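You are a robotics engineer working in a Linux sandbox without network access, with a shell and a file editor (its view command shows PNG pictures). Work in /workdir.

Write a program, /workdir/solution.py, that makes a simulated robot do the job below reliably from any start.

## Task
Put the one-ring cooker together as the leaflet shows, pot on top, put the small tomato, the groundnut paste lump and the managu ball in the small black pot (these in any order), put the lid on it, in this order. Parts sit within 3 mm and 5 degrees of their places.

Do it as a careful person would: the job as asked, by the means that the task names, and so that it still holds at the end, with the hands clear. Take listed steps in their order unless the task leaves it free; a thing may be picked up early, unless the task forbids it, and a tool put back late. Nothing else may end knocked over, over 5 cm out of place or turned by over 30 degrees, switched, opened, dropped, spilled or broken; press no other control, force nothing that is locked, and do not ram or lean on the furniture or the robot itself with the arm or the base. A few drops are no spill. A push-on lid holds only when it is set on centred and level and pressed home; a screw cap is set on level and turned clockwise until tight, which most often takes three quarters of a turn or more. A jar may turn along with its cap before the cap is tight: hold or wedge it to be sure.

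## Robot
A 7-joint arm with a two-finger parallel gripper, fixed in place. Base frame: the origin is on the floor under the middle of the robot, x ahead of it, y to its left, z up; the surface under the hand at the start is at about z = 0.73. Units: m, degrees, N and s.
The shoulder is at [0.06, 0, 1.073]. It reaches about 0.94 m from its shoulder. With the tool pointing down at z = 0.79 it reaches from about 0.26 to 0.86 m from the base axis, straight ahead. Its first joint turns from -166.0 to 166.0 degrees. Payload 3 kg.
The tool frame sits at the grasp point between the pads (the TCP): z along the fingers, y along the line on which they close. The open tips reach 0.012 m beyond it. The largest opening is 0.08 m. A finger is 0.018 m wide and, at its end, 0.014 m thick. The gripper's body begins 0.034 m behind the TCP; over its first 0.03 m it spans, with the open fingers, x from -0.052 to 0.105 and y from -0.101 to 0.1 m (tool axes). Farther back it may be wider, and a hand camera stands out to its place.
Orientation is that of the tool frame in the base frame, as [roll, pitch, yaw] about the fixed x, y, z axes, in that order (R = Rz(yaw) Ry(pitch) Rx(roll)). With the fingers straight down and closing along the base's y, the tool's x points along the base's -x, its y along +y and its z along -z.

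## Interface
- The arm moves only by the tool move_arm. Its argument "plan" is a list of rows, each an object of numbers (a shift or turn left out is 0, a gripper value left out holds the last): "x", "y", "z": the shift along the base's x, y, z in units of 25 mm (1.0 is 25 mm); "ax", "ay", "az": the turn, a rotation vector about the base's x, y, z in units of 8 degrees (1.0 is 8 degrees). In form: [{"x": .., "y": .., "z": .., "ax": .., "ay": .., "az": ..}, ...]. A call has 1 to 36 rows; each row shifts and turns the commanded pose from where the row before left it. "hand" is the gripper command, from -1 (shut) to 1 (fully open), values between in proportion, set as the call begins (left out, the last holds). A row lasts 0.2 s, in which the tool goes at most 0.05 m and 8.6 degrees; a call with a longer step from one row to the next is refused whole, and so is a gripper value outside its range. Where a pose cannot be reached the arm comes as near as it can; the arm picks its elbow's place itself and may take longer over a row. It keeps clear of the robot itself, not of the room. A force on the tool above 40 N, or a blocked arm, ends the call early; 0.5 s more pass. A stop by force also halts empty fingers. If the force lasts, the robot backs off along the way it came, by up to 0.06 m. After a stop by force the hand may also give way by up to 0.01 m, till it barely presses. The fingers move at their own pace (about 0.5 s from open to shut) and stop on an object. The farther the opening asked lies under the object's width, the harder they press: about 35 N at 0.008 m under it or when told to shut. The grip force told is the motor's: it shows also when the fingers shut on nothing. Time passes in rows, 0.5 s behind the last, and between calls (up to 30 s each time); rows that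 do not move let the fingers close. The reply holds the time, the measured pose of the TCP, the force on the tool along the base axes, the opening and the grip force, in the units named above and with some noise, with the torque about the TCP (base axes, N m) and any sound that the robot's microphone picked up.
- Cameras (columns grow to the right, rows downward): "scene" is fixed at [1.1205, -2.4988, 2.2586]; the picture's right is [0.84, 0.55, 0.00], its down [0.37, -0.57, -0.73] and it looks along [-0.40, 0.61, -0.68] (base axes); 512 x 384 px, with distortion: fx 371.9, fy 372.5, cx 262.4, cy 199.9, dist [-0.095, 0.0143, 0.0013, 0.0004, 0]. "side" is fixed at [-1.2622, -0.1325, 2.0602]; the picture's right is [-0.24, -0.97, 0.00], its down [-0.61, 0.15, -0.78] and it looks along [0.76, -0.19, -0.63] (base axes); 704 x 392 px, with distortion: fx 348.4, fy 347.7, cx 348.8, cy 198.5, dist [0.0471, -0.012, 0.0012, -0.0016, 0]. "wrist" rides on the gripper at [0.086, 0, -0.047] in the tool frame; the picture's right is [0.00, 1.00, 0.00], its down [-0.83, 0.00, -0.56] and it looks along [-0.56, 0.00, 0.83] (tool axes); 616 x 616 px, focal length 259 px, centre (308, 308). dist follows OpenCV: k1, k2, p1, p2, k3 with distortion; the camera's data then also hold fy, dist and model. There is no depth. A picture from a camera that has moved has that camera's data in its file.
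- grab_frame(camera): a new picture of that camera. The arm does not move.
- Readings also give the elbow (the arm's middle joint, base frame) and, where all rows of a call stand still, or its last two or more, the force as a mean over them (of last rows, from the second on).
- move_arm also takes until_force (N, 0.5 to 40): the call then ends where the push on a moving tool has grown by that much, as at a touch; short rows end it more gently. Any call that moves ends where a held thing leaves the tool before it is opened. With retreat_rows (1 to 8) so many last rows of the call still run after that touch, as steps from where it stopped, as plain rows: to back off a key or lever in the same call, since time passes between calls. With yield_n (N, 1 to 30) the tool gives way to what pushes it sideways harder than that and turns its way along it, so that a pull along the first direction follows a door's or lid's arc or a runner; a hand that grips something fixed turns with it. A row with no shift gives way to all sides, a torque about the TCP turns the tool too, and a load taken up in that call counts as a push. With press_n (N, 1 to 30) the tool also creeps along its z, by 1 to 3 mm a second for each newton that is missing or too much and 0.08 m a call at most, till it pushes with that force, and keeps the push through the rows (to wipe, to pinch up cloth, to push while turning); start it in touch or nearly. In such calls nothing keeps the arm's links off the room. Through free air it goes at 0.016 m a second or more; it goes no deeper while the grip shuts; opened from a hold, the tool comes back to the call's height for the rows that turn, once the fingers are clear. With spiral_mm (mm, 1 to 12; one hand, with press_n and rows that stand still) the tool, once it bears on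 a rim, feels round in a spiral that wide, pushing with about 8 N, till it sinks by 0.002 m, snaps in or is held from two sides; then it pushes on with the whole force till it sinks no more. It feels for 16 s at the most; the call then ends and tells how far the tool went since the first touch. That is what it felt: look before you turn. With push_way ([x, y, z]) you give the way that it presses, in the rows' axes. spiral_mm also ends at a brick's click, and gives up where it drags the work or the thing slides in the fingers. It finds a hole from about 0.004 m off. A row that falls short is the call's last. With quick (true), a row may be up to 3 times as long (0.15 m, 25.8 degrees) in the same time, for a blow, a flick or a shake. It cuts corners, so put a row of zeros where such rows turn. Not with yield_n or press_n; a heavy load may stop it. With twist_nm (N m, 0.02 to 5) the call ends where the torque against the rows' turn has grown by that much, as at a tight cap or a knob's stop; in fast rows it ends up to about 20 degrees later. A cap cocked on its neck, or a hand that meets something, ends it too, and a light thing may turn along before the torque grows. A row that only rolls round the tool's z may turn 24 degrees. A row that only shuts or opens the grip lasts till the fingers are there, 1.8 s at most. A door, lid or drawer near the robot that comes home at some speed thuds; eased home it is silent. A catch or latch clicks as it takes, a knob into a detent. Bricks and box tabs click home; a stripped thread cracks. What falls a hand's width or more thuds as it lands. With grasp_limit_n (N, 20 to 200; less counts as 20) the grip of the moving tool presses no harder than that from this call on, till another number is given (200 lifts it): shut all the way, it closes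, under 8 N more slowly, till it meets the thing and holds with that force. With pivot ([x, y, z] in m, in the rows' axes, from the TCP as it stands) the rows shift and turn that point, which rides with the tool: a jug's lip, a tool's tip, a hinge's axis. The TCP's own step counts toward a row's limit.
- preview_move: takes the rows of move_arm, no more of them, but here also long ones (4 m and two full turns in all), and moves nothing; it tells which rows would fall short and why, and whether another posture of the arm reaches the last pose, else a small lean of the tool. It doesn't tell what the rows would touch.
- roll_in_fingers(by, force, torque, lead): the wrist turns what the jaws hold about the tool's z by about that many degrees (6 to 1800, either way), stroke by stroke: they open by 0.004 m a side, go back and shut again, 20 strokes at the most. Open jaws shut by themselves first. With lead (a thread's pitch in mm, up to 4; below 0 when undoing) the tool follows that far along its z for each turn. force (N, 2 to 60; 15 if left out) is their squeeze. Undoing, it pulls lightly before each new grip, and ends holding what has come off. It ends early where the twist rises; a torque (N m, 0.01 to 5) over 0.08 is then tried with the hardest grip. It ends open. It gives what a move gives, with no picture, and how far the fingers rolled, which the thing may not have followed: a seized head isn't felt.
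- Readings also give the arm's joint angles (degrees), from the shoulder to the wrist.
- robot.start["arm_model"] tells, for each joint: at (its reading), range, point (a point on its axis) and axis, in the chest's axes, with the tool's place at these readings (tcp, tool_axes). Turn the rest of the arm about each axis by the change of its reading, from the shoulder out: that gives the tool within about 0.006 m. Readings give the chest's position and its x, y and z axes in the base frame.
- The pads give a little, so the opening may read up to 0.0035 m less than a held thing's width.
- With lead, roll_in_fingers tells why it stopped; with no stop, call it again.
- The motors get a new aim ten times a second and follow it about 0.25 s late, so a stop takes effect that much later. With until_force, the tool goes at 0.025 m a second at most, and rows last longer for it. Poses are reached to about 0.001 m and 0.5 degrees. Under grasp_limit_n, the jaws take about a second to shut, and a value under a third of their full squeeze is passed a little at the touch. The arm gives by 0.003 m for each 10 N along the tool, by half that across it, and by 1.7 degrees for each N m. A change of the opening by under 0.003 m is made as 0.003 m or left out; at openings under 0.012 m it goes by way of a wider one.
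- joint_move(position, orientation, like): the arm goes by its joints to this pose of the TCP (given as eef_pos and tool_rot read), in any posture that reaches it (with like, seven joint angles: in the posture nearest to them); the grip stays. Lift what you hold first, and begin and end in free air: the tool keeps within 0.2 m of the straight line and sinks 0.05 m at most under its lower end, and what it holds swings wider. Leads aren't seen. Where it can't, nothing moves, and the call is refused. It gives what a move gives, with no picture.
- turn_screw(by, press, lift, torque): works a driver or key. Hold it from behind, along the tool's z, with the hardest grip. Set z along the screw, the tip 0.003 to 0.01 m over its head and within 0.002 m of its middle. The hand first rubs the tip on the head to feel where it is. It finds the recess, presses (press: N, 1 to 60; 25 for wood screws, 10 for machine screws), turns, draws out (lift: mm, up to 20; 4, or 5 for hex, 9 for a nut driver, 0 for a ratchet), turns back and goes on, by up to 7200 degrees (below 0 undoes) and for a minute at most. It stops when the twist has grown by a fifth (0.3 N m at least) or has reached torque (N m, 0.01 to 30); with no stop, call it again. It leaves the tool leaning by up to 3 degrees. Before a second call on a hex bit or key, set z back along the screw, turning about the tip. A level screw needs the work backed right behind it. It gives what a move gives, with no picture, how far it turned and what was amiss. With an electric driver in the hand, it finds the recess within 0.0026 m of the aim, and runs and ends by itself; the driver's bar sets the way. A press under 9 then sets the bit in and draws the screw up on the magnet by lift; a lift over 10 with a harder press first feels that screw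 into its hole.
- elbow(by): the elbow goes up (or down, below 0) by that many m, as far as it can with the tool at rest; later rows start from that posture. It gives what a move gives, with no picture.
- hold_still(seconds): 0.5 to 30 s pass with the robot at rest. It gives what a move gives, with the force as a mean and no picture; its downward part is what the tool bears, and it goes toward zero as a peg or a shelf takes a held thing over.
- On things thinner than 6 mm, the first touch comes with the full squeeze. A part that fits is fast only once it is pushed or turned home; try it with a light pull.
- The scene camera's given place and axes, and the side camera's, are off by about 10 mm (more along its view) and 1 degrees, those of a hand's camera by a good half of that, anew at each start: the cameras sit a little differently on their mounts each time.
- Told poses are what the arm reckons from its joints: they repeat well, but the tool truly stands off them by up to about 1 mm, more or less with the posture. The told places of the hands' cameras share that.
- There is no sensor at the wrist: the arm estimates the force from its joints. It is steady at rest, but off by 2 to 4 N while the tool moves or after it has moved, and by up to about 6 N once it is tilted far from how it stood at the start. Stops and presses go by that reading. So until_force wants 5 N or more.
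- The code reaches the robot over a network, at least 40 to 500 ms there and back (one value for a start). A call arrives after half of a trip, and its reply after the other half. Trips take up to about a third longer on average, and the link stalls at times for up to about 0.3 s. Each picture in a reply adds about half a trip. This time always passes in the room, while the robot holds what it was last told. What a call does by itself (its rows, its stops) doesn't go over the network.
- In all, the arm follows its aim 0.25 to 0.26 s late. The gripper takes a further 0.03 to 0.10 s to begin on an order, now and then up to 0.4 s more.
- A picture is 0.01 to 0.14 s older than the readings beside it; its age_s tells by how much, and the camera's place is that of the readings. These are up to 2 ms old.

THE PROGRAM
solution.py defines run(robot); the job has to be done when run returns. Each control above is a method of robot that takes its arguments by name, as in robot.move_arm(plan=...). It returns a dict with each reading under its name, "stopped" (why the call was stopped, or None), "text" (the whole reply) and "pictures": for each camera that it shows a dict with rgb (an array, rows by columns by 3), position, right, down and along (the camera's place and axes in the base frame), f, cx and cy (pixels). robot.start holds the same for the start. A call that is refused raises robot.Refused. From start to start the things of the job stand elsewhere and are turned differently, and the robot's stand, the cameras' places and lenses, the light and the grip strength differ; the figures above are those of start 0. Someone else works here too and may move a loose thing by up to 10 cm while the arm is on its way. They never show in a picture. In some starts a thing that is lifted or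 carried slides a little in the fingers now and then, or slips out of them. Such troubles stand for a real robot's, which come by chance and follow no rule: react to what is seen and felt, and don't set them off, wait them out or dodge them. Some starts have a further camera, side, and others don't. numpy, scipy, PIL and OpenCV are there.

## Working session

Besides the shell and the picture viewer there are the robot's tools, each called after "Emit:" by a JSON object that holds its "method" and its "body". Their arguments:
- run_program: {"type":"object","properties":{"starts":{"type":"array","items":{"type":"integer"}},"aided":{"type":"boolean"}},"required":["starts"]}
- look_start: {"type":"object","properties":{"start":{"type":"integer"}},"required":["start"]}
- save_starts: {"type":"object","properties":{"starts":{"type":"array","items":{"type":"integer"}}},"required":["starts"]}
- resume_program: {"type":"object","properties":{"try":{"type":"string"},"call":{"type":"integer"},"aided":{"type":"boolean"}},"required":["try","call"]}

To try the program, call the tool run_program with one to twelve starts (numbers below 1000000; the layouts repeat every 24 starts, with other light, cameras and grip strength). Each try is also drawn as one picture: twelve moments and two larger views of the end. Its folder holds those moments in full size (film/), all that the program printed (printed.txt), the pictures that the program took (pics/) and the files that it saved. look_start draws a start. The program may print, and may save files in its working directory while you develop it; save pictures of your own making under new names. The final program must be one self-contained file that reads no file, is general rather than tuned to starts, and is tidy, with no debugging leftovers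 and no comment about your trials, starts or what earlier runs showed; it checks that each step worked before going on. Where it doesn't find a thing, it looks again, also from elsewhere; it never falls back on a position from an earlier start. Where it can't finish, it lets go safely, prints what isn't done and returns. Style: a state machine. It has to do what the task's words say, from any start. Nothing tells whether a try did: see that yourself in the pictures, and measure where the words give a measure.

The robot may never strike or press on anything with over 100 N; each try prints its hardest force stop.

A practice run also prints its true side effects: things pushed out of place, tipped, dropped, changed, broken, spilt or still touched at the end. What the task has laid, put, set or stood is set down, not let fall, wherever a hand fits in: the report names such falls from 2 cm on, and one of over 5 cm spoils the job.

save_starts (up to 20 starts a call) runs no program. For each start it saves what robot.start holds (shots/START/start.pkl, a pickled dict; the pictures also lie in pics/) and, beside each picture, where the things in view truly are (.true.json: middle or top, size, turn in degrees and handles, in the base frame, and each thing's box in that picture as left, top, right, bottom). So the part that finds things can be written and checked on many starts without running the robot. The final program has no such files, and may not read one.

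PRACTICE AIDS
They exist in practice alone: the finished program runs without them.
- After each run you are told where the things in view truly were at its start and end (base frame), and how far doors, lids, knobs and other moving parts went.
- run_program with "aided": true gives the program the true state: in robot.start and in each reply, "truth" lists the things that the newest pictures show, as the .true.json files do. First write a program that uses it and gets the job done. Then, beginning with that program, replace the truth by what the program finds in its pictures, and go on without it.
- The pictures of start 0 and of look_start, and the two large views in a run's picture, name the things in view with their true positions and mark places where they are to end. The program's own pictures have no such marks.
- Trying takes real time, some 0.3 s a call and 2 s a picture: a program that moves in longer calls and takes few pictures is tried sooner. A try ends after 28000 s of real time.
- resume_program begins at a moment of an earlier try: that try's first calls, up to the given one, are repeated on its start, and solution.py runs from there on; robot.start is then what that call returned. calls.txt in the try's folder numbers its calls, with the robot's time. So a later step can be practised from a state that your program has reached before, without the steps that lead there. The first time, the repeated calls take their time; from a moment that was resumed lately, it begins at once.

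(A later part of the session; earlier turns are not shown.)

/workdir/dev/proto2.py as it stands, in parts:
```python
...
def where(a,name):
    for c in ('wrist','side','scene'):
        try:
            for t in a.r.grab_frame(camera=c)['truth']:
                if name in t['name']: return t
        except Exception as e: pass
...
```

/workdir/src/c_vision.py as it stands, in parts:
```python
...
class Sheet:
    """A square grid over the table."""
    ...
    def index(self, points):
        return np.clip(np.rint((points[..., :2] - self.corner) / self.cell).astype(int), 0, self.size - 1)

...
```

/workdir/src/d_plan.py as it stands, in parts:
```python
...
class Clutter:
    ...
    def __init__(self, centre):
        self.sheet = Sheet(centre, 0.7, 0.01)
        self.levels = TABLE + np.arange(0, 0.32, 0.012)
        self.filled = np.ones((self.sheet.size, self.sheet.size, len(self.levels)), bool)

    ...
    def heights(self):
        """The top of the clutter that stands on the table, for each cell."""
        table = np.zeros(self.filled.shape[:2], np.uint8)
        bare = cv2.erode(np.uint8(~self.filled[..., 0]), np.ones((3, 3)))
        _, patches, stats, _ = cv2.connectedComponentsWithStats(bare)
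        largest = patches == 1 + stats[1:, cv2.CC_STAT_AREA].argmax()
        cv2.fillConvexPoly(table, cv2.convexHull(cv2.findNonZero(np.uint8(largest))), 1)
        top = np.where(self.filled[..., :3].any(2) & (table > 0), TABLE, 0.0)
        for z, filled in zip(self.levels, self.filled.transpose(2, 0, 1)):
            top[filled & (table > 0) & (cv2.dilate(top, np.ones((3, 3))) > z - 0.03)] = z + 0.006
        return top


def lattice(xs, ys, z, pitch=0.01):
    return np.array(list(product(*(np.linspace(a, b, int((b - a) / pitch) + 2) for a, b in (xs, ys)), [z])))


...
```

```bash
cd /workdir; cat src/f_job.py
```

```text
# ------------------------------------------------------------------ the job

class State(Enum):
    FIND_COOKER = auto()
    SURVEY = auto()
    CHOOSE = auto()
    SEARCH = auto()
    APPROACH = auto()
    GRASP = auto()
    CARRY = auto()
    SET_DOWN = auto()
    VERIFY = auto()
    RECOVER = auto()
    FINISH = auto()
    END = auto()


HIGH = TABLE + 0.39
BARE = ('table', 'leaf')
VISITS = {State.FIND_COOKER: 2, State.SEARCH: 6, State.APPROACH: 12, State.CARRY: 9, State.VERIFY: 5}


class Job:
    """The state machine. Each state is a method of the same name that returns the next state."""

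    def __init__(self, robot):
        self.arm, self.lens = Arm(robot), Lens()
        self.ways = ways_to_hold()
        self.poses, self.clutter = {}, None
        self.done, self.visits = [], Counter()
        self.kind = None    # the thing being worked on
        self.way = None     # how it is to be held
        self.grip = None    # its pose in the tool frame while it is held
        self.origin = None  # the hand's pose where it was taken
        self.failed = []    # poses of the hand that the arm did not get to

    def run(self):
        state = State.FIND_COOKER
        while state is not State.END:
            self.visits[state, self.kind] += 1
            if self.visits[state, self.kind] > VISITS.get(state, np.inf):
                state = State.FINISH
            try:
                state = getattr(self, state.name.lower())()
            except self.arm.robot.Refused as refusal:
                print(f'Refused: {refusal}')
                state = State.END if state is State.FINISH else State.FINISH
        missing = [kind.name for kind in JOB if kind not in self.done]
        print('Not in place: ' + ', '.join(missing) if missing else 'The cooker is built, the pot is filled and covered.')

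    # -------------------------------------------------------------- states

    def find_cooker(self):
        self.arm.go(self.arm.tool.raised(max(0, HIGH - self.arm.tool.p[2])), hand=1.0)
        views = []
        for heading in (np.clip(azimuth(self.arm.tool.p), -60, 60), 0, -45, -80, 45, 80):
            if not self.arm.go(hand_pose(polar(heading, 0.45, HIGH), heading)):
                break
            views.append(self.arm.picture(self.lens))
            self.lens.table = table_colour(views)
            if self.lens.table is None:
                continue
            for likeness, pose in spot(views[-1:], COOKER, polar(heading, 0.6, TABLE), 0.5, TABLE, BARE):
                facing_away = level(pose.p, azimuth(pose.p) + wrap(pose.yaw - azimuth(pose.p), 90))
                poses = fit(views[-1:], {COOKER: facing_away}, {COOKER: Leeway((0.02, 0.02, 0.01), (1e-3, 1e-3, 5))}, 0.015)
                if likeness > 0.25 and agreement(views[-1:], COOKER, poses)[0] > 0.75:
                    self.poses = {COOKER: level([*poses[COOKER].p[:2], TABLE], poses[COOKER].yaw)}
                    return State.SURVEY
        return State.FIND_COOKER

    def survey(self):
        """Looks over the table, calibrates the camera on the cooker and finds everything else."""
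        views = self.overview()
        cooker = self.poses[COOKER].p
        for spin in (100, -80):
            if self.arm.go(looking_at(cooker + DECK * UP, 0.25, azimuth(cooker) + spin)):
                views.append(self.arm.picture(self.lens))
        if len(views) < 5:
            return State.FINISH
        self.lens.table = table_colour(views)
        self.poses = fit(views, self.poses, {COOKER: resting(COOKER)}, 0.015, calibrate=True)
        if agreement(views, COOKER, self.poses)[0] < 0.7:
            self.lens.mount = Pose(np.zeros(3))
            return State.FIND_COOKER
        self.lens.calibrated = True
        for view in views:
            view.mask_hand()
        for kind in JOB:
            self.locate(views[:6], kind, self.workplace(), 0.55, anywhere=False)
        rigid = {kind: resting(kind) for kind in self.poses if kind not in FOODS}
        self.poses = fit(views, self.poses, rigid, 0.002, calibrate=True)
        self.clutter = Clutter(self.workplace())
        for view in views:
            self.clutter.carve(view, self.poses)
        self.clutter.forget(self.poses)
        return State.CHOOSE

    def choose(self):
        self.kind, self.failed = next((kind for kind in JOB if kind not in self.done), None), []
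        if self.kind is None:
            return State.FINISH
        return State.APPROACH if self.kind in self.poses else State.SEARCH

    def search(self):
        """Looks for the thing round the place where it was last, then all over the table."""
        last = self.poses.pop(self.kind, None)
        if last is not None:
            ground = np.array([*last.p[:2], TABLE + 0.03])
            if self.locate(self.look_round(ground, 0.33, 3), self.kind, ground, 0.25):
                return State.APPROACH
        self.arm.go(self.arm.tool.raised(max(0, HIGH - self.arm.tool.p[2])))
        if self.locate(self.overview(), self.kind, self.workplace(), 0.6):
            return State.APPROACH
        return State.SEARCH

    def approach(self):
        """Comes down over the thing in two steps, and looks each time whether it is still there."""
        self.way = self.plan()
        if self.way is None:
            return State.SEARCH
        for height in (0.10, 0.04):
            before = self.poses[self.kind]
            above = (before @ self.way.hand).raised(height)
            if not self.travel(above, hand=grip_command(self.way.opening)):
                self.failed.append(above)
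                return State.RECOVER
            if not self.track([self.look()], self.kind):
                return State.SEARCH
            if gap(before.p, self.poses[self.kind].p) > 0.005 or before.angle_to(self.poses[self.kind]) > 6:
                return State.APPROACH
        return State.GRASP

    def grasp(self):
        hand = self.poses[self.kind] @ self.way.hand
        if not (self.arm.go(hand.raised(0.033), hand, pace=0.004, until_force=8) and self.arm.settle(hand)):
            self.failed.append(hand)
            return State.RECOVER
        if not (self.close_gently() if self.kind in FOODS else self.close_firmly()):
            self.arm.set_opening(self.way.opening)
            self.arm.go(self.arm.tool.raised(0.05))
            return State.SEARCH
        self.grip, self.origin = self.way.hand.inverse(), self.arm.tool
        return State.CARRY

    def carry(self):
        if not self.arm.go(self.arm.tool.raised(0.02), pace=0.005):
            return State.RECOVER
        cost, landing = self.best_landing(self.grip.inverse(), self.terrain(self.kind), self.arm.tool)
        if cost == np.inf:
            return State.FINISH
        if not self.travel(landing.raised(0.05), pace=0.025):
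            self.failed.append(landing)
            return State.RECOVER
        return State.SET_DOWN

    def set_down(self):
        """Lines the held thing up over its place by sight, lowers it until it is there and lets go."""
        if not (self.lower_food() if self.kind in FOODS else self.lower_part()):
            return State.RECOVER
        self.poses[self.kind], self.grip = self.arm.tool @ self.grip, None
        self.arm.set_opening(max(self.arm.opening + 0.007, release_opening(self.kind)))
        self.arm.go(self.arm.tool.raised(0.03), pace=0.005)
        self.arm.go(self.arm.tool.raised(0.06))
        return State.VERIFY

    def verify(self):
        """Measures where the thing has come to rest; what is not in its place is taken again."""
        kind = self.kind
        if kind in FOODS:
            views = self.look_round(self.poses[POT].p + 0.03 * UP, 0.26, 1, pitches=(30, 22))
            self.measure(views, (COOKER, POT))
            for each in [other for other in FOODS if other in self.done] + [kind]:
                inside = self.locate(views, each, self.poses[POT].p, 0.06) and in_pot(self.poses[each], self.poses[POT])
            if not inside:
                return State.SEARCH
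            if not self.seated(POT, 0.0028):
                self.done.remove(POT)
        else:
            views = self.look_round(self.poses[kind].p + kind.height / 2 * UP, 0.13 + kind.radius, 2)
            self.measure(views, SEATS[kind].parents)
            if not self.track(views, kind, askew(kind)):
                return State.SEARCH
            if not self.seated(kind, 0.0018 if self.visits[State.VERIFY, kind] < 3 else 0.0027):
                return State.APPROACH
            self.poses[kind] = level([*self.poses[kind].p[:2], seat(kind, self.poses, 0).p[2]], self.poses[kind].yaw)
        self.done.append(kind)
        return State.CHOOSE

    def recover(self):
        """After a move that failed: backs off, and finds out whether the thing is still in the hand."""
        was_held = self.grip is not None
        if was_held:
            self.poses[self.kind] = self.arm.tool @ self.grip
        self.arm.go(self.arm.tool.raised(0.04), pace=0.015)
        if not was_held:
            return State.APPROACH
        if self.still_held(self.look()):
            return State.CARRY
        self.grip, self.failed = None, []
        self.arm.set_opening(0.08)
        return State.SEARCH

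    def finish(self):
        """Puts back what is still held and takes the hand clear."""
        if self.grip is not None:
            if self.travel(self.origin.raised(0.02), pace=0.025):
                self.arm.go(self.origin.raised(-0.002), pace=0.001, until_force=5)
            else:
                self.arm.go(self.arm.tool.raised(TABLE - self.arm.tool.p[2]), pace=0.002, until_force=5)
            self.grip = None
            self.arm.set_opening(release_opening(self.kind))
        self.arm.go(self.arm.tool.raised(max(0, HIGH - 0.07 - self.arm.tool.p[2])))
        heading = azimuth(self.arm.tool.p)
        self.arm.go(hand_pose(polar(heading, 0.45, HIGH), heading + 45))
        return State.END

    # -------------------------------------------------------------- looking

    def workplace(self):
        return self.poses[COOKER]([-0.1, 0, 0])

    def overview(self):
        """Pictures of the table from the robot's side and from above its far part."""
        heading, radius = azimuth(self.poses[COOKER].p), gap(self.poses[COOKER].p, SHOULDER)
        near = [hand_pose(polar(heading + off, 0.45, HIGH), heading + off) for off in (-33, 0, 33)]
        far = [hand_pose(polar(heading + off, min(radius + 0.04, 0.82), HIGH - 0.06), heading + off + 180, 30)
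               for off in (23, 0, -23)]
        return [self.arm.picture(self.lens) for pose in near + far if self.arm.go(pose)]

    def look(self):
        """Takes a picture, and notes from it what is free and whether anything has been moved."""
        view = self.arm.picture(self.lens)
        if self.grip is not None:
            self.poses[self.kind] = self.arm.tool @ self.grip
        for kind in [kind for kind in self.poses if kind is not self.kind and kind not in self.done]:
            share, tried = agreement([view], kind, self.poses)
            if tried > 50 and share < 0.2:
                self.locate([view], kind, self.poses[kind].p, 0.13, anywhere=False)
        self.clutter.carve(view, self.poses)
        return view

    def look_round(self, point, distance, count, pitches=(0, 15, 30)):
        """Pictures of a point from so many different sides."""
        terrain, views, spins = self.terrain(), [], []
        options = [(spin, looking_at(point, distance + farther, spin, pitch), 30 * farther + 0.02 * abs(pitch - pitches[0]))
                   for spin, pitch, farther in product(azimuth(point) + np.arange(-90, 181, 15), pitches, (0, 0.05, 0.1))]
        options = [(spin, pose, cost + terrain.cost(pose.raised(-0.02), 0.08)) for spin, pose, cost in options
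                   if stretch(pose) < FULL_STRETCH]
        for _ in range(count):
            now = course(self.arm.tool)[3]
            rated = [(cost + 0.005 * abs(spin - now), spin, pose) for spin, pose, cost in options
                     if cost < np.inf and all(abs(spin - other) > 70 for other in spins)]
            if rated:
                _, spin, pose = min(rated, key=lambda option: option[0])
                spins.append(spin)
                if self.travel(pose):
                    views.append(self.look())
        return views or [self.look()]

    def rests(self, kind, anywhere):
        """What the thing may lie on: (height, colours round it, the thing that bounds the place)."""
        rests = [(TABLE + BOARD, ('white', 'table'), None)] if kind in FOODS else []
        if kind not in FOODS or anywhere:
            rests.append((TABLE, BARE, None))
        if anywhere:
            rests.append((TABLE + DECK, ('brown', 'red', 'black', 'table'), COOKER))
            if kind in FOODS and POT in self.poses:
                rests.append((self.poses[POT].p[2] + POT_FLOOR, tuple(set(PAINTS) - {kind.marks[0][0]}), POT))
            if kind in SEATS and all(parent in self.poses for parent in SEATS[kind].parents):
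                rests.append((seat(kind, self.poses, 0).p[2], ('brown', 'red', 'black', 'table'), COOKER))
        return rests

    def locate(self, views, kind, near, within, anywhere=True):
        """Finds the thing within a distance of a point. True if it was found."""
        found = []
        for height, ground, holder in self.rests(kind, anywhere) if views else []:
            for likeness, pose in spot(views, kind, near, within, height, ground):
                if likeness < (0.3 if kind in FOODS else 0.1):
                    continue
                if holder and gap(pose.p, self.poses[holder].p) > holder.radius:
                    continue
                for leeway, trust in [(resting(kind), 1)] + [(askew(kind), 0.8)] * (anywhere and len(views) > 1):
                    poses = fit(views, self.poses | {kind: pose}, {kind: leeway}, 0.006)
                    share = agreement(views, kind, poses)[0]
                    if share > enough(kind) and not (kind in (CROWN, CAP) and has_bore(views, kind, poses[kind])):
                        found.append((share * trust * np.sqrt(likeness), poses[kind]))
        if found:
            self.shift(kind, max(found, key=lambda option: option[0])[1])
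            if self.clutter:
                self.clutter.forget({kind: self.poses[kind]})
        return bool(found)

    def shift(self, kind, pose):
        """Notes a thing's new pose; what stands on the cooker goes with it."""
        if kind is COOKER:
            pose = level(pose.p, self.poses[COOKER].yaw + wrap(pose.yaw - self.poses[COOKER].yaw, 90))
            for part in self.done:
                self.poses[part] = pose @ self.poses[COOKER].inverse() @ self.poses[part]
        self.poses[kind] = pose

    def track(self, views, kind, leeway=None):
        """Measures a thing that should be about where it was, or else looks close by. True if it was seen."""
        poses = fit(views, self.poses, {kind: leeway or resting(kind)}, 0.006)
        if agreement(views, kind, poses)[0] > enough(kind):
            self.shift(kind, poses[kind])
            return True
        return self.locate(views, kind, self.poses[kind].p, 0.13, anywhere=len(views) > 1)

    def measure(self, views, kinds):
        """Makes the poses of things that stand still more exact, as far as they show."""
        for kind in kinds:
            leeway = Leeway((0.001, 0.001, 1e-5), (1e-3, 1e-3, 1 if kind.period else 1e-3))
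            poses = fit(views, self.poses, {kind: leeway}, 0.003)
            share, tried = agreement(views, kind, poses)
            if share > enough(kind) and tried > 30:
                self.shift(kind, poses[kind])

    def seated(self, kind, tolerance):
        pose = self.poses[kind]
        place = seat(kind, self.poses, pose.yaw)
        twist = abs(wrap(pose.yaw - place.yaw)) if kind.period else 0
        return gap(pose.p, place.p) < tolerance and abs(pose.p[2] - place.p[2]) < 0.0025 and max(pose.tilt, twist) < 3.5

    def still_held(self, view):
        """Whether the thing is in the hand; if so, its pose there is measured."""
        kind = self.kind
        if kind not in FOODS and self.arm.opening < 0.5 * HELD_WIDTH[kind]:
            return False
        turns = (5, 5, 6) if kind is POT else (2, 6, 2)
        leeway = Leeway((0.004, 0.0007, 0.004), (1e-3,) * 3 if kind in FOODS else turns, about=view.tool)
        poses = self.poses
        for reach in (0.01, 0.003):
            poses = fit([view], poses, {kind: leeway}, reach)
        if kind in FOODS:
            middle = view.project(poses[kind](ring(0.01, 0.7 * kind.height)))
            if sample(view.paints[kind.marks[0][0]], middle[None]).mean() < 0.25 and self.arm.squeeze < 0.5:
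                return False
        if agreement([view], kind, poses)[0] > enough(kind) - 0.15:
            self.poses[kind] = by_its_teeth(view, poses) if kind is CROWN else poses[kind]
            self.grip = view.tool.inverse() @ self.poses[kind]
        return True

    # -------------------------------------------------------------- planning and moving

    def terrain(self, without=None):
        return Terrain(self.clutter, {kind: pose for kind, pose in self.poses.items() if kind is not without})

    def shunned(self, tool):
        """A cost for poses like those that the arm did not get to."""
        return 4 * sum(gap(tool.p, other.p) < 0.03 and tool.angle_to(other) < 20 for other in self.failed)

    def best_landing(self, hand, terrain, start):
        spin = course(start)[3]
        rated = [(cost + self.shunned(tool) + 0.004 * abs(course(tool)[3] - spin), tool)
                 for cost, tool in landings(self.kind, hand, self.poses, terrain) if cost < np.inf]
        return min(rated, key=lambda option: option[0], default=(np.inf, None))

    def plan(self):
        """The way to hold the thing that leaves most room, both where it lies and where it is to go."""
        terrain, pose = self.terrain(self.kind), self.poses[self.kind]
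        rated = [(way.cost + terrain.cost(pose @ way.hand, way.opening) + self.shunned(pose @ way.hand), way)
                 for way in self.ways[self.kind]]
        lowest, best = np.inf, None
        for cost, way in sorted(rated, key=lambda option: option[0])[:1 if self.kind in FOODS else 120]:
            if cost >= lowest:
                break
            cost += self.best_landing(way.hand, terrain, pose @ way.hand)[0]
            if cost < lowest:
                lowest, best = cost, way
        return best

    def travel(self, target, pace=0.04, **options):
        """Goes to a pose: up, across over everything on the way, and down."""
        start, held = self.arm.tool, self.grip is not None
        if gap(start.p, target.p) < 0.006 and start.angle_to(target) < 7:
            return self.arm.go(target, pace=min(pace, 0.02), **options)
        terrain = self.terrain(self.kind if held else None)
        extra = np.vstack([finger_points(self.arm.opening), finger_points(0.08), *[self.grip(underside(self.kind))] * held]
                          if held else [finger_points(0.03), finger_points(0.08)])
        height = max(pose.p[2] + terrain.shortfall(arm_points(pose, extra))[-1]
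                     for pose in between(start, target, np.linspace(0, 1, 40)))
        stops = [pose.raised(height - pose.p[2]) for pose in (start, target) if height > pose.p[2]]
        return self.arm.go(*stops, target, pace=pace, **options)

    def close_firmly(self):
        self.arm.set_opening(0)
        return abs(self.arm.opening - HELD_WIDTH[self.kind]) < 0.003

    def close_gently(self):
        """Narrows the grip in small steps, each from a wider opening, until the food is just held."""
        width = 2 * self.kind.radius
        for opening in np.arange(width + 0.003, 0.68 * width, -0.0013):
            self.arm.set_opening(opening)
            if self.arm.squeeze > FOOD_SQUEEZE[self.kind]:
                return True
            self.arm.set_opening(opening + 0.004)
        return False

    def lower_part(self):
        kind = self.kind
        for height in (0.016, 0.011):
            view = self.look()
            if not self.still_held(view):
                return False
            self.measure([view], SEATS[kind].parents)
            hand = seat(kind, self.poses, (view.tool @ self.grip).yaw) @ self.grip.inverse()
            if not self.arm.settle(hand.raised(height)):
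                return False
        self.arm.go(self.arm.tool.raised(-0.015), pace=0.001, until_force=5)
        if self.arm.tool.p[2] - hand.p[2] < 0.002 and self.arm.opening > 0.5 * HELD_WIDTH[kind]:
            return True
        return self.still_held(self.look()) and self.poses[kind].p[2] - seat(kind, self.poses, 0).p[2] < 0.002

    def lower_food(self):
        view = self.look()
        if not self.still_held(view):
            return False
        self.measure([view], (COOKER, POT))
        hand = Pose(np.array([*self.arm.tool.p[:2], self.poses[POT].p[2] + POT_HEIGHT - 0.032]), self.arm.tool.R)
        self.arm.go(hand.raised(0.012), pace=0.01)
        self.arm.go(hand, pace=0.0015, until_force=5)
        return self.arm.tool.p[2] - hand.p[2] < 0.008


def enough(kind):
    """The share of a thing's outline that has to be seen for it to count as found."""
    return 0.45 if kind in FOODS else 0.6


def underside(kind):
    return np.vstack([kind.points, lattice((-1, 1), (-1, 1), 0, 0.25) * kind.radius * 0.7])


def run(robot):
    Job(robot).run()
```

```bash
cd /workdir; cat dev/build.py dev/harness.py dev/lib.py dev/t_plan.py dev/vm.py
```

```text
import sys,glob
src=''.join(open(f).read() for f in sorted(glob.glob('/workdir/src/?_*.py')))
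open('/workdir/dev/sol.py','w').write(src)
open('/workdir/solution.py','w').write(src+('' if 'final' in sys.argv else open('/workdir/dev/harness.py').read()))


# ================================================================== development harness
import sys, pickle, time, traceback
_NAMES={'one-ring cooker':COOKER,'burner crown':CROWN,'little burner cap':CAP,'square pan support':SUPPORT,'small black pot':POT,'steel pot lid':LID,'small tomato':TOMATO,'groundnut paste lump':PASTE,'managu ball':MANAGU}
class _Spy:
    def __init__(s,robot):
        s.r=robot; s.start=robot.start; s.Refused=robot.Refused; s.n=0; s.rec=[]; s.truth={}; s.keep(robot.start,'start',{})
    def keep(s,r,name,kw):
        d={k:v for k,v in r.items() if k not in('pictures','arm_model')}
        d['pictures']={c:{k:v for k,v in p.items() if k!='rgb'} for c,p in (r.get('pictures') or {}).items()}
        s.rec.append((name,d))
        s.fresh=set()
        for t in (r.get('truth') or []) if d['pictures'] else []:
            if t['name'] in _NAMES and 'centre' in t: s.truth[_NAMES[t['name']]]=t; s.fresh.add(_NAMES[t['name']])
    def __getattr__(s,name):
        def call(**kw):
            r=getattr(s.r,name)(**kw); s.n+=1; s.keep(r,name,kw)
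            if name=='grab_frame': print(f'  #{s.n} PIC')
            else:
                t=Pose(np.array(r['eef_pos']),Rotation.from_euler('xyz',r['tool_rot'],degrees=True).as_matrix()); c=course(t)
                print(f"  #{s.n} {r['time_s']}s n{len(kw.get('plan',[]))}",{k:round(v,3) for k,v in kw.items() if k!='plan' and np.isscalar(v)} or '',r['eef_pos'],f"s{c[3]-c[0]:.0f} p{c[4]:.1f} r{c[5]:.1f} w{r['opening']} g{r['finger_force']} F{r['force']} J{np.round(r['joint angles']).astype(int).tolist()}",('STOP '+r['stopped'][:110]) if r['stopped'] else '', r.get('sound') or r.get('sounds') or '')
            return r
        return call
def _p(p): return f"{np.round(p.p,4).tolist()} y{p.yaw:.1f} t{p.tilt:.1f}"
def _err(job,k):
    t=job.arm.robot.truth.get(k)
    if t is None or k not in job.poses or k not in job.arm.robot.fresh: return ''
    p=job.poses[k]; c=p([-0.002 if k is COOKER else 0,0,k.height/2 if k is not COOKER else 0.039])
    return f"err{np.round((c-t['centre'])*1000,1).tolist()} dy{wrap(p.yaw-t['yaw'],k.period or 15):.1f} tt{t['tilt']}"
def _wrap(name,after):
    f=getattr(Job,name)
    def g(self,*a,**kw):
        t=time.process_time(); r=f(self,*a,**kw); after(self,a,r,time.process_time()-t); return r
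    setattr(Job,name,g)
def _state(name):
    def after(j,a,r,t):
        print(f"== {name} {j.kind.name if j.kind else ''} -> {r.name} cpu{t:.1f}")
        if name=='survey':
            print('mount',np.round(j.lens.mount.p*1000,2),np.round(Rotation.from_matrix(j.lens.mount.R).as_rotvec(degrees=True),2))
            j.arm.robot.fresh=set(j.arm.robot.truth)
            for k,p in j.poses.items(): print('   ',k.name,_p(p),_err(j,k))
    _wrap(name,after)
for _s in State:
    if _s is not State.END: _state(_s.name.lower())
_wrap('track',lambda j,a,r,t:print('   track',a[1].name,r,_p(j.poses[a[1]]),np.round(agreement(a[0],a[1],j.poses),2),_err(j,a[1])))
_wrap('locate',lambda j,a,r,t:print('   locate',a[1].name,r,*((_p(j.poses[a[1]]),np.round(agreement(a[0],a[1],j.poses),2),_err(j,a[1])) if r else ())))
_wrap('measure',lambda j,a,r,t:[print('   measure',k.name,_p(j.poses[k]),np.round(agreement(a[0],k,j.poses),2),_err(j,k)) for k in a[1]])
_wrap('still_held',lambda j,a,r,t:print('   held',r,_p(j.poses[j.kind]),'slid',np.round((j.grip.p-j.way.hand.inverse().p)*1000,1),np.round(agreement([a[0]],j.kind,j.poses),2),_err(j,j.kind)))
_wrap('seated',lambda j,a,r,t:print('   seated',a[0].name,r,np.round((j.poses[a[0]].p-seat(a[0],j.poses,0).p)*1000,1),_p(j.poses[a[0]])))
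_wrap('plan',lambda j,a,r,t:print('   plan',r and (np.round(course(j.poses[j.kind]@r.hand),3).tolist(),round(j.terrain(j.kind).cost(j.poses[j.kind]@r.hand,r.opening),2)),f'cpu{t:.1f}'))
def run(robot):
    out=sys.stdout; sys.stdout=open('log.txt','w',buffering=1); spy=_Spy(robot); job=Job(spy)
    try: job.run()
    except Exception: traceback.print_exc(file=sys.stdout); print('CRASH',file=out)
    pickle.dump(spy.rec,open('rec.pkl','wb')); sys.stdout=out
    print('done',len(job.done),'calls',spy.n,{f'{s.name}:{k.name if k else ""}':n for (s,k),n in job.visits.items() if n>1 and s in VISITS or s in(State.SEARCH,State.RECOVER)})
import sys,glob,json,types,time
sys.path.insert(0,'/workdir/dev')
from vm import *
def source(): return ''.join(open(f).read() for f in sorted(glob.glob('/workdir/src/?_*.py')))
open('/workdir/dev/sol.py','w').write(source())
from sol import *
NAMES={'one-ring cooker':COOKER,'burner crown':CROWN,'little burner cap':CAP,'square pan support':SUPPORT,'small black pot':POT,'steel pot lid':LID,'small tomato':TOMATO,'groundnut paste lump':PASTE,'managu ball':MANAGU}
def tool_of(r): return Pose(np.array(r['eef_pos']),Rotation.from_euler('xyz',r['tool_rot'],degrees=True).as_matrix())
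def view_of(d,mount): 
    v=View(d,tool_of(d['reading']),d['reading']['opening'],mount); v.tag=d.get('tag'); return v
def true_poses(T):
    o={}
    for t in (T.values() if isinstance(T,dict) else T):
        k=NAMES.get(t['name'])
        if k and 'centre' in t:
            p=np.array([*t['centre'][:2],t['foot_top_z'][0]]); yaw=t['yaw']
            if k is COOKER: yaw+=90; p+=0.002*unit(yaw)
            o[k]=level(p,yaw)
    return o
STARTS=[48,49,51,53,57,58,61,62,65,66,67,71]
def survey(s,mount=None):
    mount=mount or Lens()
    return [view_of(d,mount) for d in load_all(f'10:{s}')],true_poses(json.load(open(folder(f'10:{s}')+'/truth.json'))),mount
def show(ims,cols,out='/workdir/v/a.png'): tile([np.uint8(np.clip(i,0,255))[:,:,::-1] for i in ims],out,cols)

def draw(v,poses,reach=0.001,zoom=1,kinds=None):
    im=cv2.resize(255*(v.rgb/255)**0.8,None,fx=zoom,fy=zoom,interpolation=cv2.INTER_CUBIC)
    e=cv2.Canny(np.uint8(cv2.resize(v.clear,None,fx=zoom,fy=zoom)*255),50,100)>0; im[e]=(255,255,0)
    for k in kinds or poses:
        P,n,o,sc=trace(v,k,poses,reach); px=(v.project(P)+0.5)*zoom
        for p,oo,s in zip(px,o,sc):
            x,y=int(p[0]),int(p[1]); im[y:y+2,x:x+2]=(0,255,0) if abs(oo)<2*np.hypot(0.4,k.roughness*s) else (255,0,255)
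    return im
def mstr(m): return f"{np.round(m.p*1000,2)} {np.round(Rotation.from_matrix(m.R).as_rotvec(degrees=True),3)}"
KINDS={k.name:k for k in NAMES.values()}
def calibrated(s):
    V,T,L=survey(s); m,P=pickle.load(open('/workdir/dev/cal10.pkl','rb'))[s]
    L.mount=m; L.calibrated=True
    for v in V: v.mask_hand()
    return V,{KINDS[k]:p for k,p in P.items()},T,L
COL={'table':(0,120,0),'steel':(120,160,255),'black':(40,40,40),'brown':(140,70,0),'white':(255,255,255),'red':(255,0,0),'leaf':(0,255,0),'tan':(255,200,0)}
def classes(v):
    im=sum(v.paints[k][...,None]*np.array(c) for k,c in COL.items()); return im+(1-sum(v.paints.values()))[...,None]*np.array([160,0,160])
from lib import *
import types
class Fake:
    Refused=RuntimeError
    start=dict(eef_pos=[.5,0,1.1],tool_rot=[180,0,180],opening=.08,finger_force=0)
ims=[]
for s in STARTS:
    V,P,T,L=calibrated(s); V=[v for v in V if v.tag in('near','far','close')]; L.table=table_colour(V)
    j=Job(Fake()); j.lens=L; j.poses=dict(P); j.clutter=Clutter(j.workplace()); t=time.time()
    for v in V: j.clutter.carve(v,P)
    j.clutter.forget(P); te=j.terrain(); t=time.time()-t
    h=np.clip((te.swollen[0]-TABLE)/0.3,0,1)**0.6; ims.append(cv2.applyColorMap(np.uint8(h*255),cv2.COLORMAP_TURBO)[::-1,::-1,::-1])
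    o=[]
    for k in JOB:
        j.kind=k; t1=time.time(); w=j.plan()
        if w is None: o.append(k.name[-5:]+' NONE'); g=None
        else:
            g=j.poses[k]@w.hand; c=course(g); te=j.terrain(k); lc,land=j.best_landing(w.hand,te,g); l=course(land)
            o.append(f"{k.name[-5:]} s{c[3]-c[0]:.0f} p{c[4]:.0f} r{c[5]:.0f} c{te.cost(g,w.opening):.1f}>s{l[3]-l[0]:.0f} c{lc:.1f} ({time.time()-t1:.1f})")
            j.poses[k]=land@w.hand.inverse() if k not in FOODS else level([*land.p[:2],j.poses[POT].p[2]+POT_FLOOR])
        if g is None and k not in FOODS: j.poses[k]=seat(k,j.poses,0)
    print(s,round(t,1),' | '.join(o))
show(ims,4)
import sys,pickle,cv2,numpy as np,glob
def folder(run):
    run=str(run)
    if ':' in run:
        a,b=run.split(':'); return f'/workdir/runs/{int(a):03d}_start{b}'
    return glob.glob(f'/workdir/runs/{int(run):03d}_*')[0]
def load(run,n): return pickle.load(open(folder(run)+f'/v{int(n):03d}.pkl','rb'))
def load_all(run): return [pickle.load(open(f,'rb')) for f in sorted(glob.glob(folder(run)+'/v???.pkl'))]
def tile(ims,out,cols):
    ims=list(ims)
    while len(ims)%cols: ims.append(np.zeros_like(ims[0]))
    cv2.imwrite(out,np.vstack([np.hstack(ims[i:i+cols]) for i in range(0,len(ims),cols)]))
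if __name__=='__main__':
    run,cols,scale=sys.argv[1],int(sys.argv[2]),float(sys.argv[3]); ims=[]
    for n in sys.argv[4:]:
        d=load(run,n); im=cv2.resize(d['rgb'][:,:,::-1],None,fx=scale,fy=scale,interpolation=cv2.INTER_AREA if scale<1 else cv2.INTER_CUBIC)
        cv2.putText(im,f"{n} {d['tag']}",(4,14),0,0.5,(0,255,255),1); ims.append(im)
    tile(ims,'/workdir/v/a.png',cols)
```

```bash
cd /workdir; python3 dev/vm.py 10:48 4 0.6 $(ls runs/010_start48/v???.pkl | sed 's/.*v0*\([0-9][0-9]*\).pkl/\1/')
```

```text
(no output)
```

View /workdir/v/a.png

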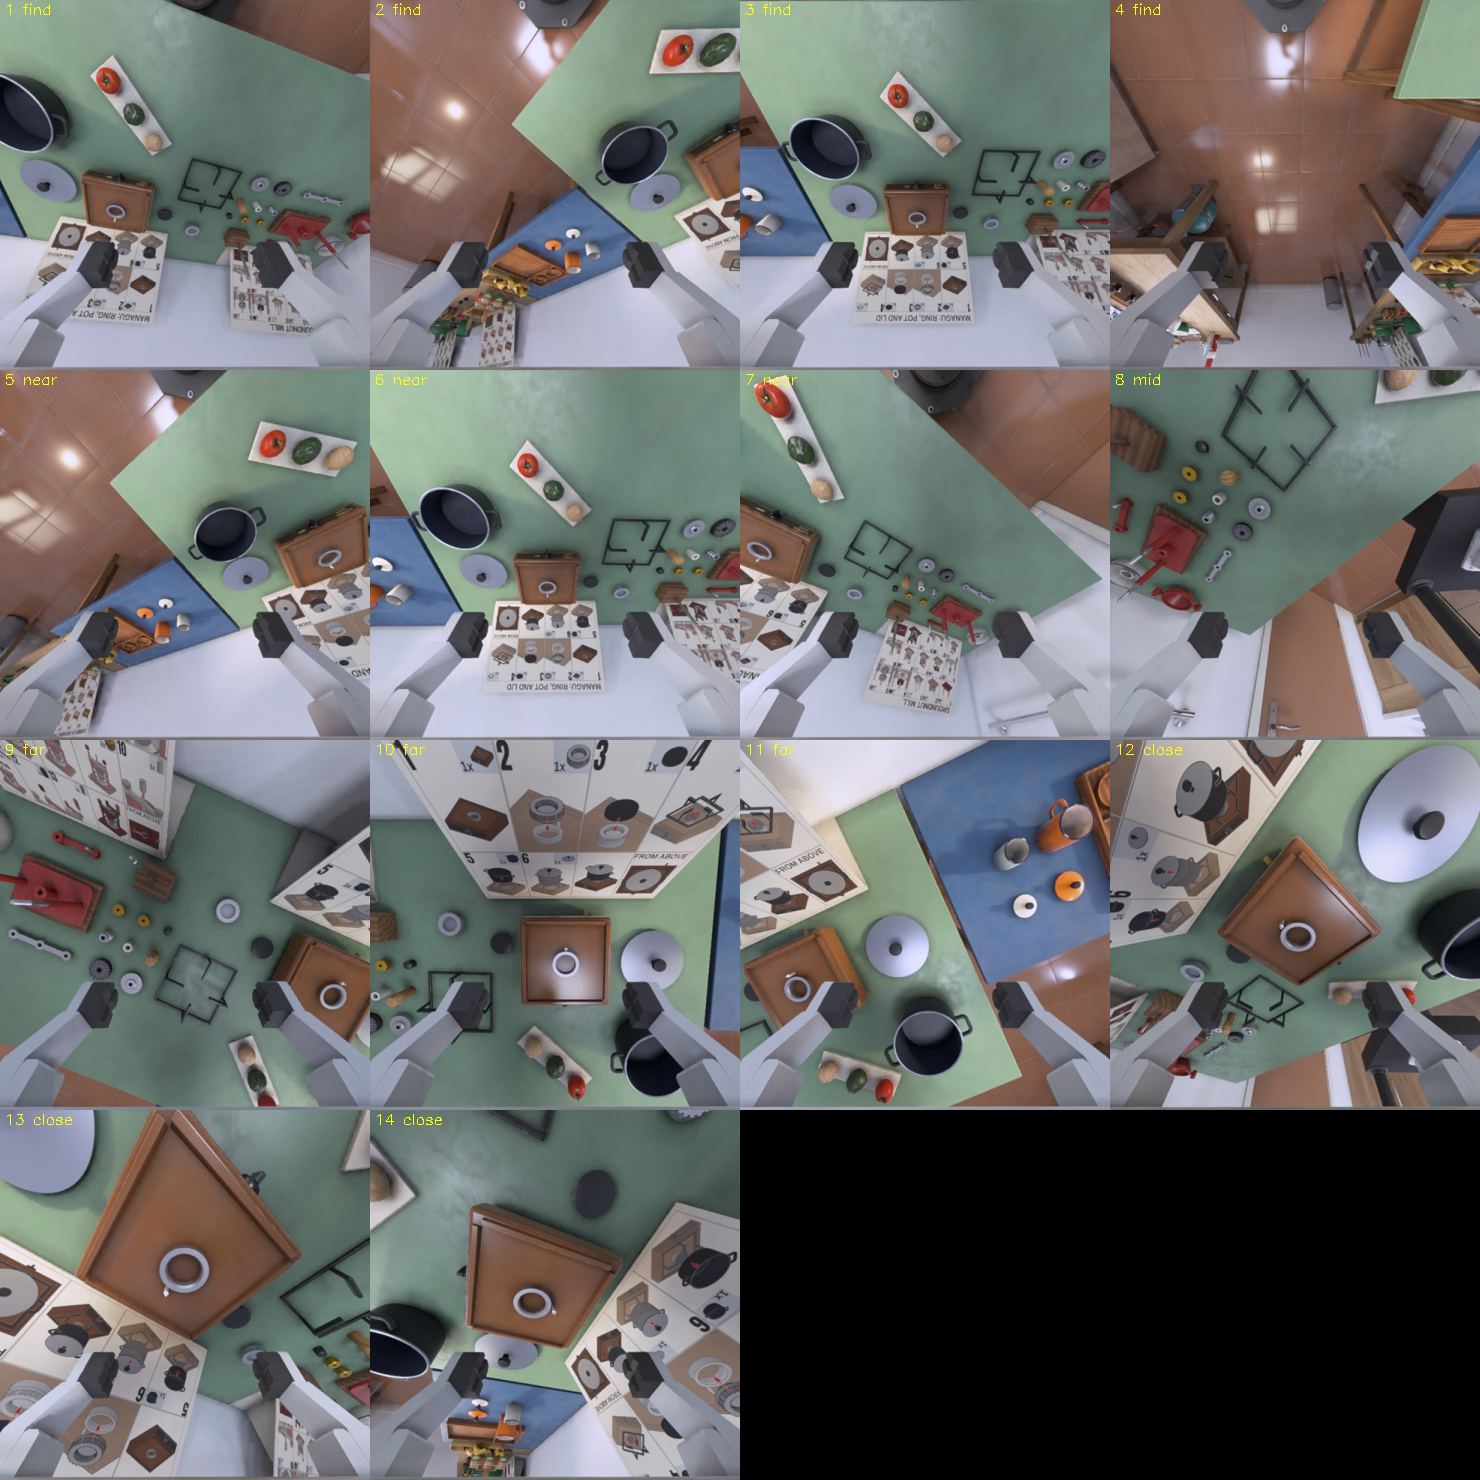

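```bash
cd /workdir; python3 - <<'EOF'
import re
p='src/d_plan.py'; s=open(p).read()
a=s.index("        top = np.where(self.filled[..., :3].any(2)"); b=s.index("def lattice")
s=s[:a]+'''        stack = np.cumprod(self.filled, axis=2).sum(2) * cv2.erode(table, np.ones((3, 3)))
        return np.where(stack > 0, self.levels[stack - 1] + 0.006, 0)


'''+s[b:]
s=s.replace("Sheet(centre, 0.7, 0.01)","Sheet(centre, 0.7, 0.007)")
open(p,'w').write(s)
EOF
cd dev && time python3 t_plan.py
```

```text
48 1.5 crown s163 p43 r3 c3.2>s167 c5.3 (0.1) | r cap s105 p36 r-0 c1.6>s112 c5.2 (0.2) | pport s63 p0 r0 c0.0>s89 c2.2 (0.1) | pot s164 p-0 r0 c0.0>s136 c0.0 (0.0) |  ball s47 p0 r0 c0.0>s49 c5.2 (0.3) | omato s164 p-0 r0 c0.0>s104 c5.4 (0.3) | paste s80 p0 r-0 c0.0>s-12 c6.6 (0.2) | lid s57 p-8 r0 c0.0>s37 c0.0 (0.1)
49 1.4 crown s-75 p-15 r-0 c0.7>s-4 c2.4 (0.4) | r cap s-94 p8 r0 c2.9>s1 c2.5 (1.1) | pport s49 p8 r0 c0.0>s87 c2.3 (0.1) | pot s28 p-0 r0 c0.0>s136 c0.5 (0.0) |  ball s-16 p29 r0 c0.7>s-15 c5.2 (0.3) | omato NONE | paste s-4 p8 r-0 c0.7>s44 c5.4 (0.3) | lid s79 p0 r0 c0.0>s51 c0.0 (0.1)
51 1.3 crown s-20 p-8 r0 c0.5>s-48 c2.4 (0.9) | r cap s125 p-0 r0 c0.0>s142 c5.2 (1.0) | pport s-14 p-0 r-0 c0.0>s2 c2.2 (0.1) | pot s73 p-0 r-0 c0.0>s136 c0.3 (0.0) |  ball s-31 p15 r0 c0.7>s-41 c5.2 (0.3) | omato s7 p0 r0 c0.0>s18 c5.3 (0.3) | paste s-59 p22 r0 c0.0>s74 c5.8 (0.2) | lid s-49 p-0 r0 c0.0>s-68 c0.0 (0.3)
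53 1.3 crown s155 p8 r0 c2.2>s132 c2.4 (0.6) | r cap s181 p36 r3 c3.3>s146 c5.4 (0.1) | pport s-21 p-0 r0 c0.0>s2 c2.2 (0.1) | pot s141 p0 r0 c0.0>s136 c0.1 (0.0) |  ball s-3 p-0 r-0 c0.0>s-14 c5.2 (0.3) | omato s107 p-0 r0 c0.0>s109 c5.2 (0.3) | paste s-2 p-0 r-0 c0.0>s45 c5.5 (0.2) | lid s163 p29 r0 c0.0>s141 c0.0 (0.1)
57 1.4 crown s163 p43 r0 c3.0>s166 c5.3 (0.1) | r cap s-72 p0 r0 c0.0>s-58 c5.2 (1.0) | pport s-18 p8 r0 c0.0>s88 c2.5 (0.1) | pot s49 p-0 r-0 c0.0>s136 c0.4 (0.0) |  ball s-30 p15 r0 c2.2>s-30 c5.2 (0.3) | omato s-9 p22 r-0 c0.7>s30 c5.4 (0.3) | paste s-30 p8 r0 c0.7>s-71 c5.7 (0.2) | lid s77 p0 r0 c0.0>s67 c0.0 (0.2)
58 1.4 crown s-81 p-8 r-0 c0.1>s0 c2.5 (0.5) | r cap s168 p36 r-0 c1.8>s160 c5.3 (0.1) | pport s-13 p0 r0 c0.0>s5 c2.2 (0.1) | pot s58 p0 r0 c0.0>s140 c0.4 (0.0) |  ball s-28 p15 r0 c0.0>s-24 c5.2 (0.3) | omato s-103 p29 r-0 c1.8>s-73 c5.5 (0.2) | paste s6 p0 r-0 c0.0>s37 c5.6 (0.2) | lid s-15 p-8 r0 c0.0>s-35 c0.0 (0.1)
61 1.3 crown NONE | r cap s168 p36 r-0 c0.9>s145 c5.4 (0.2) | pport s31 p0 r0 c0.0>s79 c2.3 (0.1) | pot NONE |  ball s23 p29 r0 c0.7>s29 c5.2 (0.3) | omato NONE | paste s-40 p15 r-0 c0.0>s-31 c5.2 (0.2) | lid s121 p0 r-0 c0.0>s105 c0.0 (0.3)
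62 1.3 crown s131 p43 r0 c0.7>s150 c5.2 (0.2) | r cap s169 p43 r-3 c5.8>s165 c5.3 (0.1) | pport s66 p-8 r0 c0.0>s96 c2.2 (0.1) | pot s107 p0 r0 c0.0>s101 c0.1 (0.0) |  ball s-22 p22 r-0 c0.7>s-21 c5.2 (0.3) | omato s-59 p29 r-0 c2.2>s-77 c5.3 (0.2) | paste s7 p8 r-0 c0.0>s38 c5.4 (0.2) | lid s170 p22 r0 c0.0>s150 c0.0 (0.1)
65 1.3 crown s194 p36 r-0 c3.4>s158 c5.4 (0.2) | r cap s143 p8 r-0 c0.0>s153 c5.2 (1.0) | pport s-32 p0 r0 c0.0>s-7 c2.2 (0.1) | pot s-11 p-0 r0 c2.2>s138 c0.7 (0.0) |  ball s-47 p15 r-0 c2.2>s-39 c5.2 (0.3) | omato s-36 p15 r0 c0.0>s22 c5.4 (0.3) | paste s-27 p8 r0 c0.7>s86 c5.7 (0.2) | lid s122 p0 r-0 c0.0>s93 c0.0 (0.2)
66 1.4 crown s-90 p-8 r-0 c1.2>s20 c2.6 (0.4) | r cap s175 p36 r-0 c1.4>s159 c5.4 (0.2) | pport s108 p0 r-0 c0.0>s96 c2.3 (0.1) | pot s69 p0 r-0 c0.0>s144 c0.4 (0.0) |  ball s-23 p0 r0 c0.0>s-37 c5.2 (0.3) | omato s-5 p0 r-0 c0.0>s87 c5.6 (0.2) | paste NONE | lid NONE
67 1.4 crown s112 p29 r0 c0.7>s167 c2.4 (0.3) | r cap s39 p-15 r0 c0.3>s57 c5.2 (0.8) | pport s66 p0 r-0 c0.0>s95 c2.2 (0.1) | pot s48 p0 r-0 c0.0>s136 c0.4 (0.0) |  ball s78 p-0 r0 c0.0>s74 c5.2 (0.3) | omato s-72 p0 r-0 c0.0>s-56 c5.5 (0.3) | paste s69 p-0 r-0 c0.0>s18 c5.7 (0.2) | lid s163 p22 r-0 c0.4>s152 c0.0 (0.1)
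71 1.3 crown s168 p22 r0 c0.7>s182 c2.9 (0.6) | r cap s149 p36 r-0 c0.7>s157 c5.2 (0.2) | pport s73 p-0 r-0 c0.0>s89 c2.2 (0.1) | pot s134 p-0 r0 c0.0>s136 c0.1 (0.0) |  ball s-74 p0 r0 c0.0>s-60 c5.2 (0.3) | omato s7 p0 r-0 c0.0>s64 c5.4 (0.3) | paste s-74 p-0 r0 c0.0>s2 c6.6 (0.2) | lid s156 p8 r-0 c0.0>s137 c0.0 (0.2)
real	0m43.795s
user	0m54.773s
sys	0m0.430s
```

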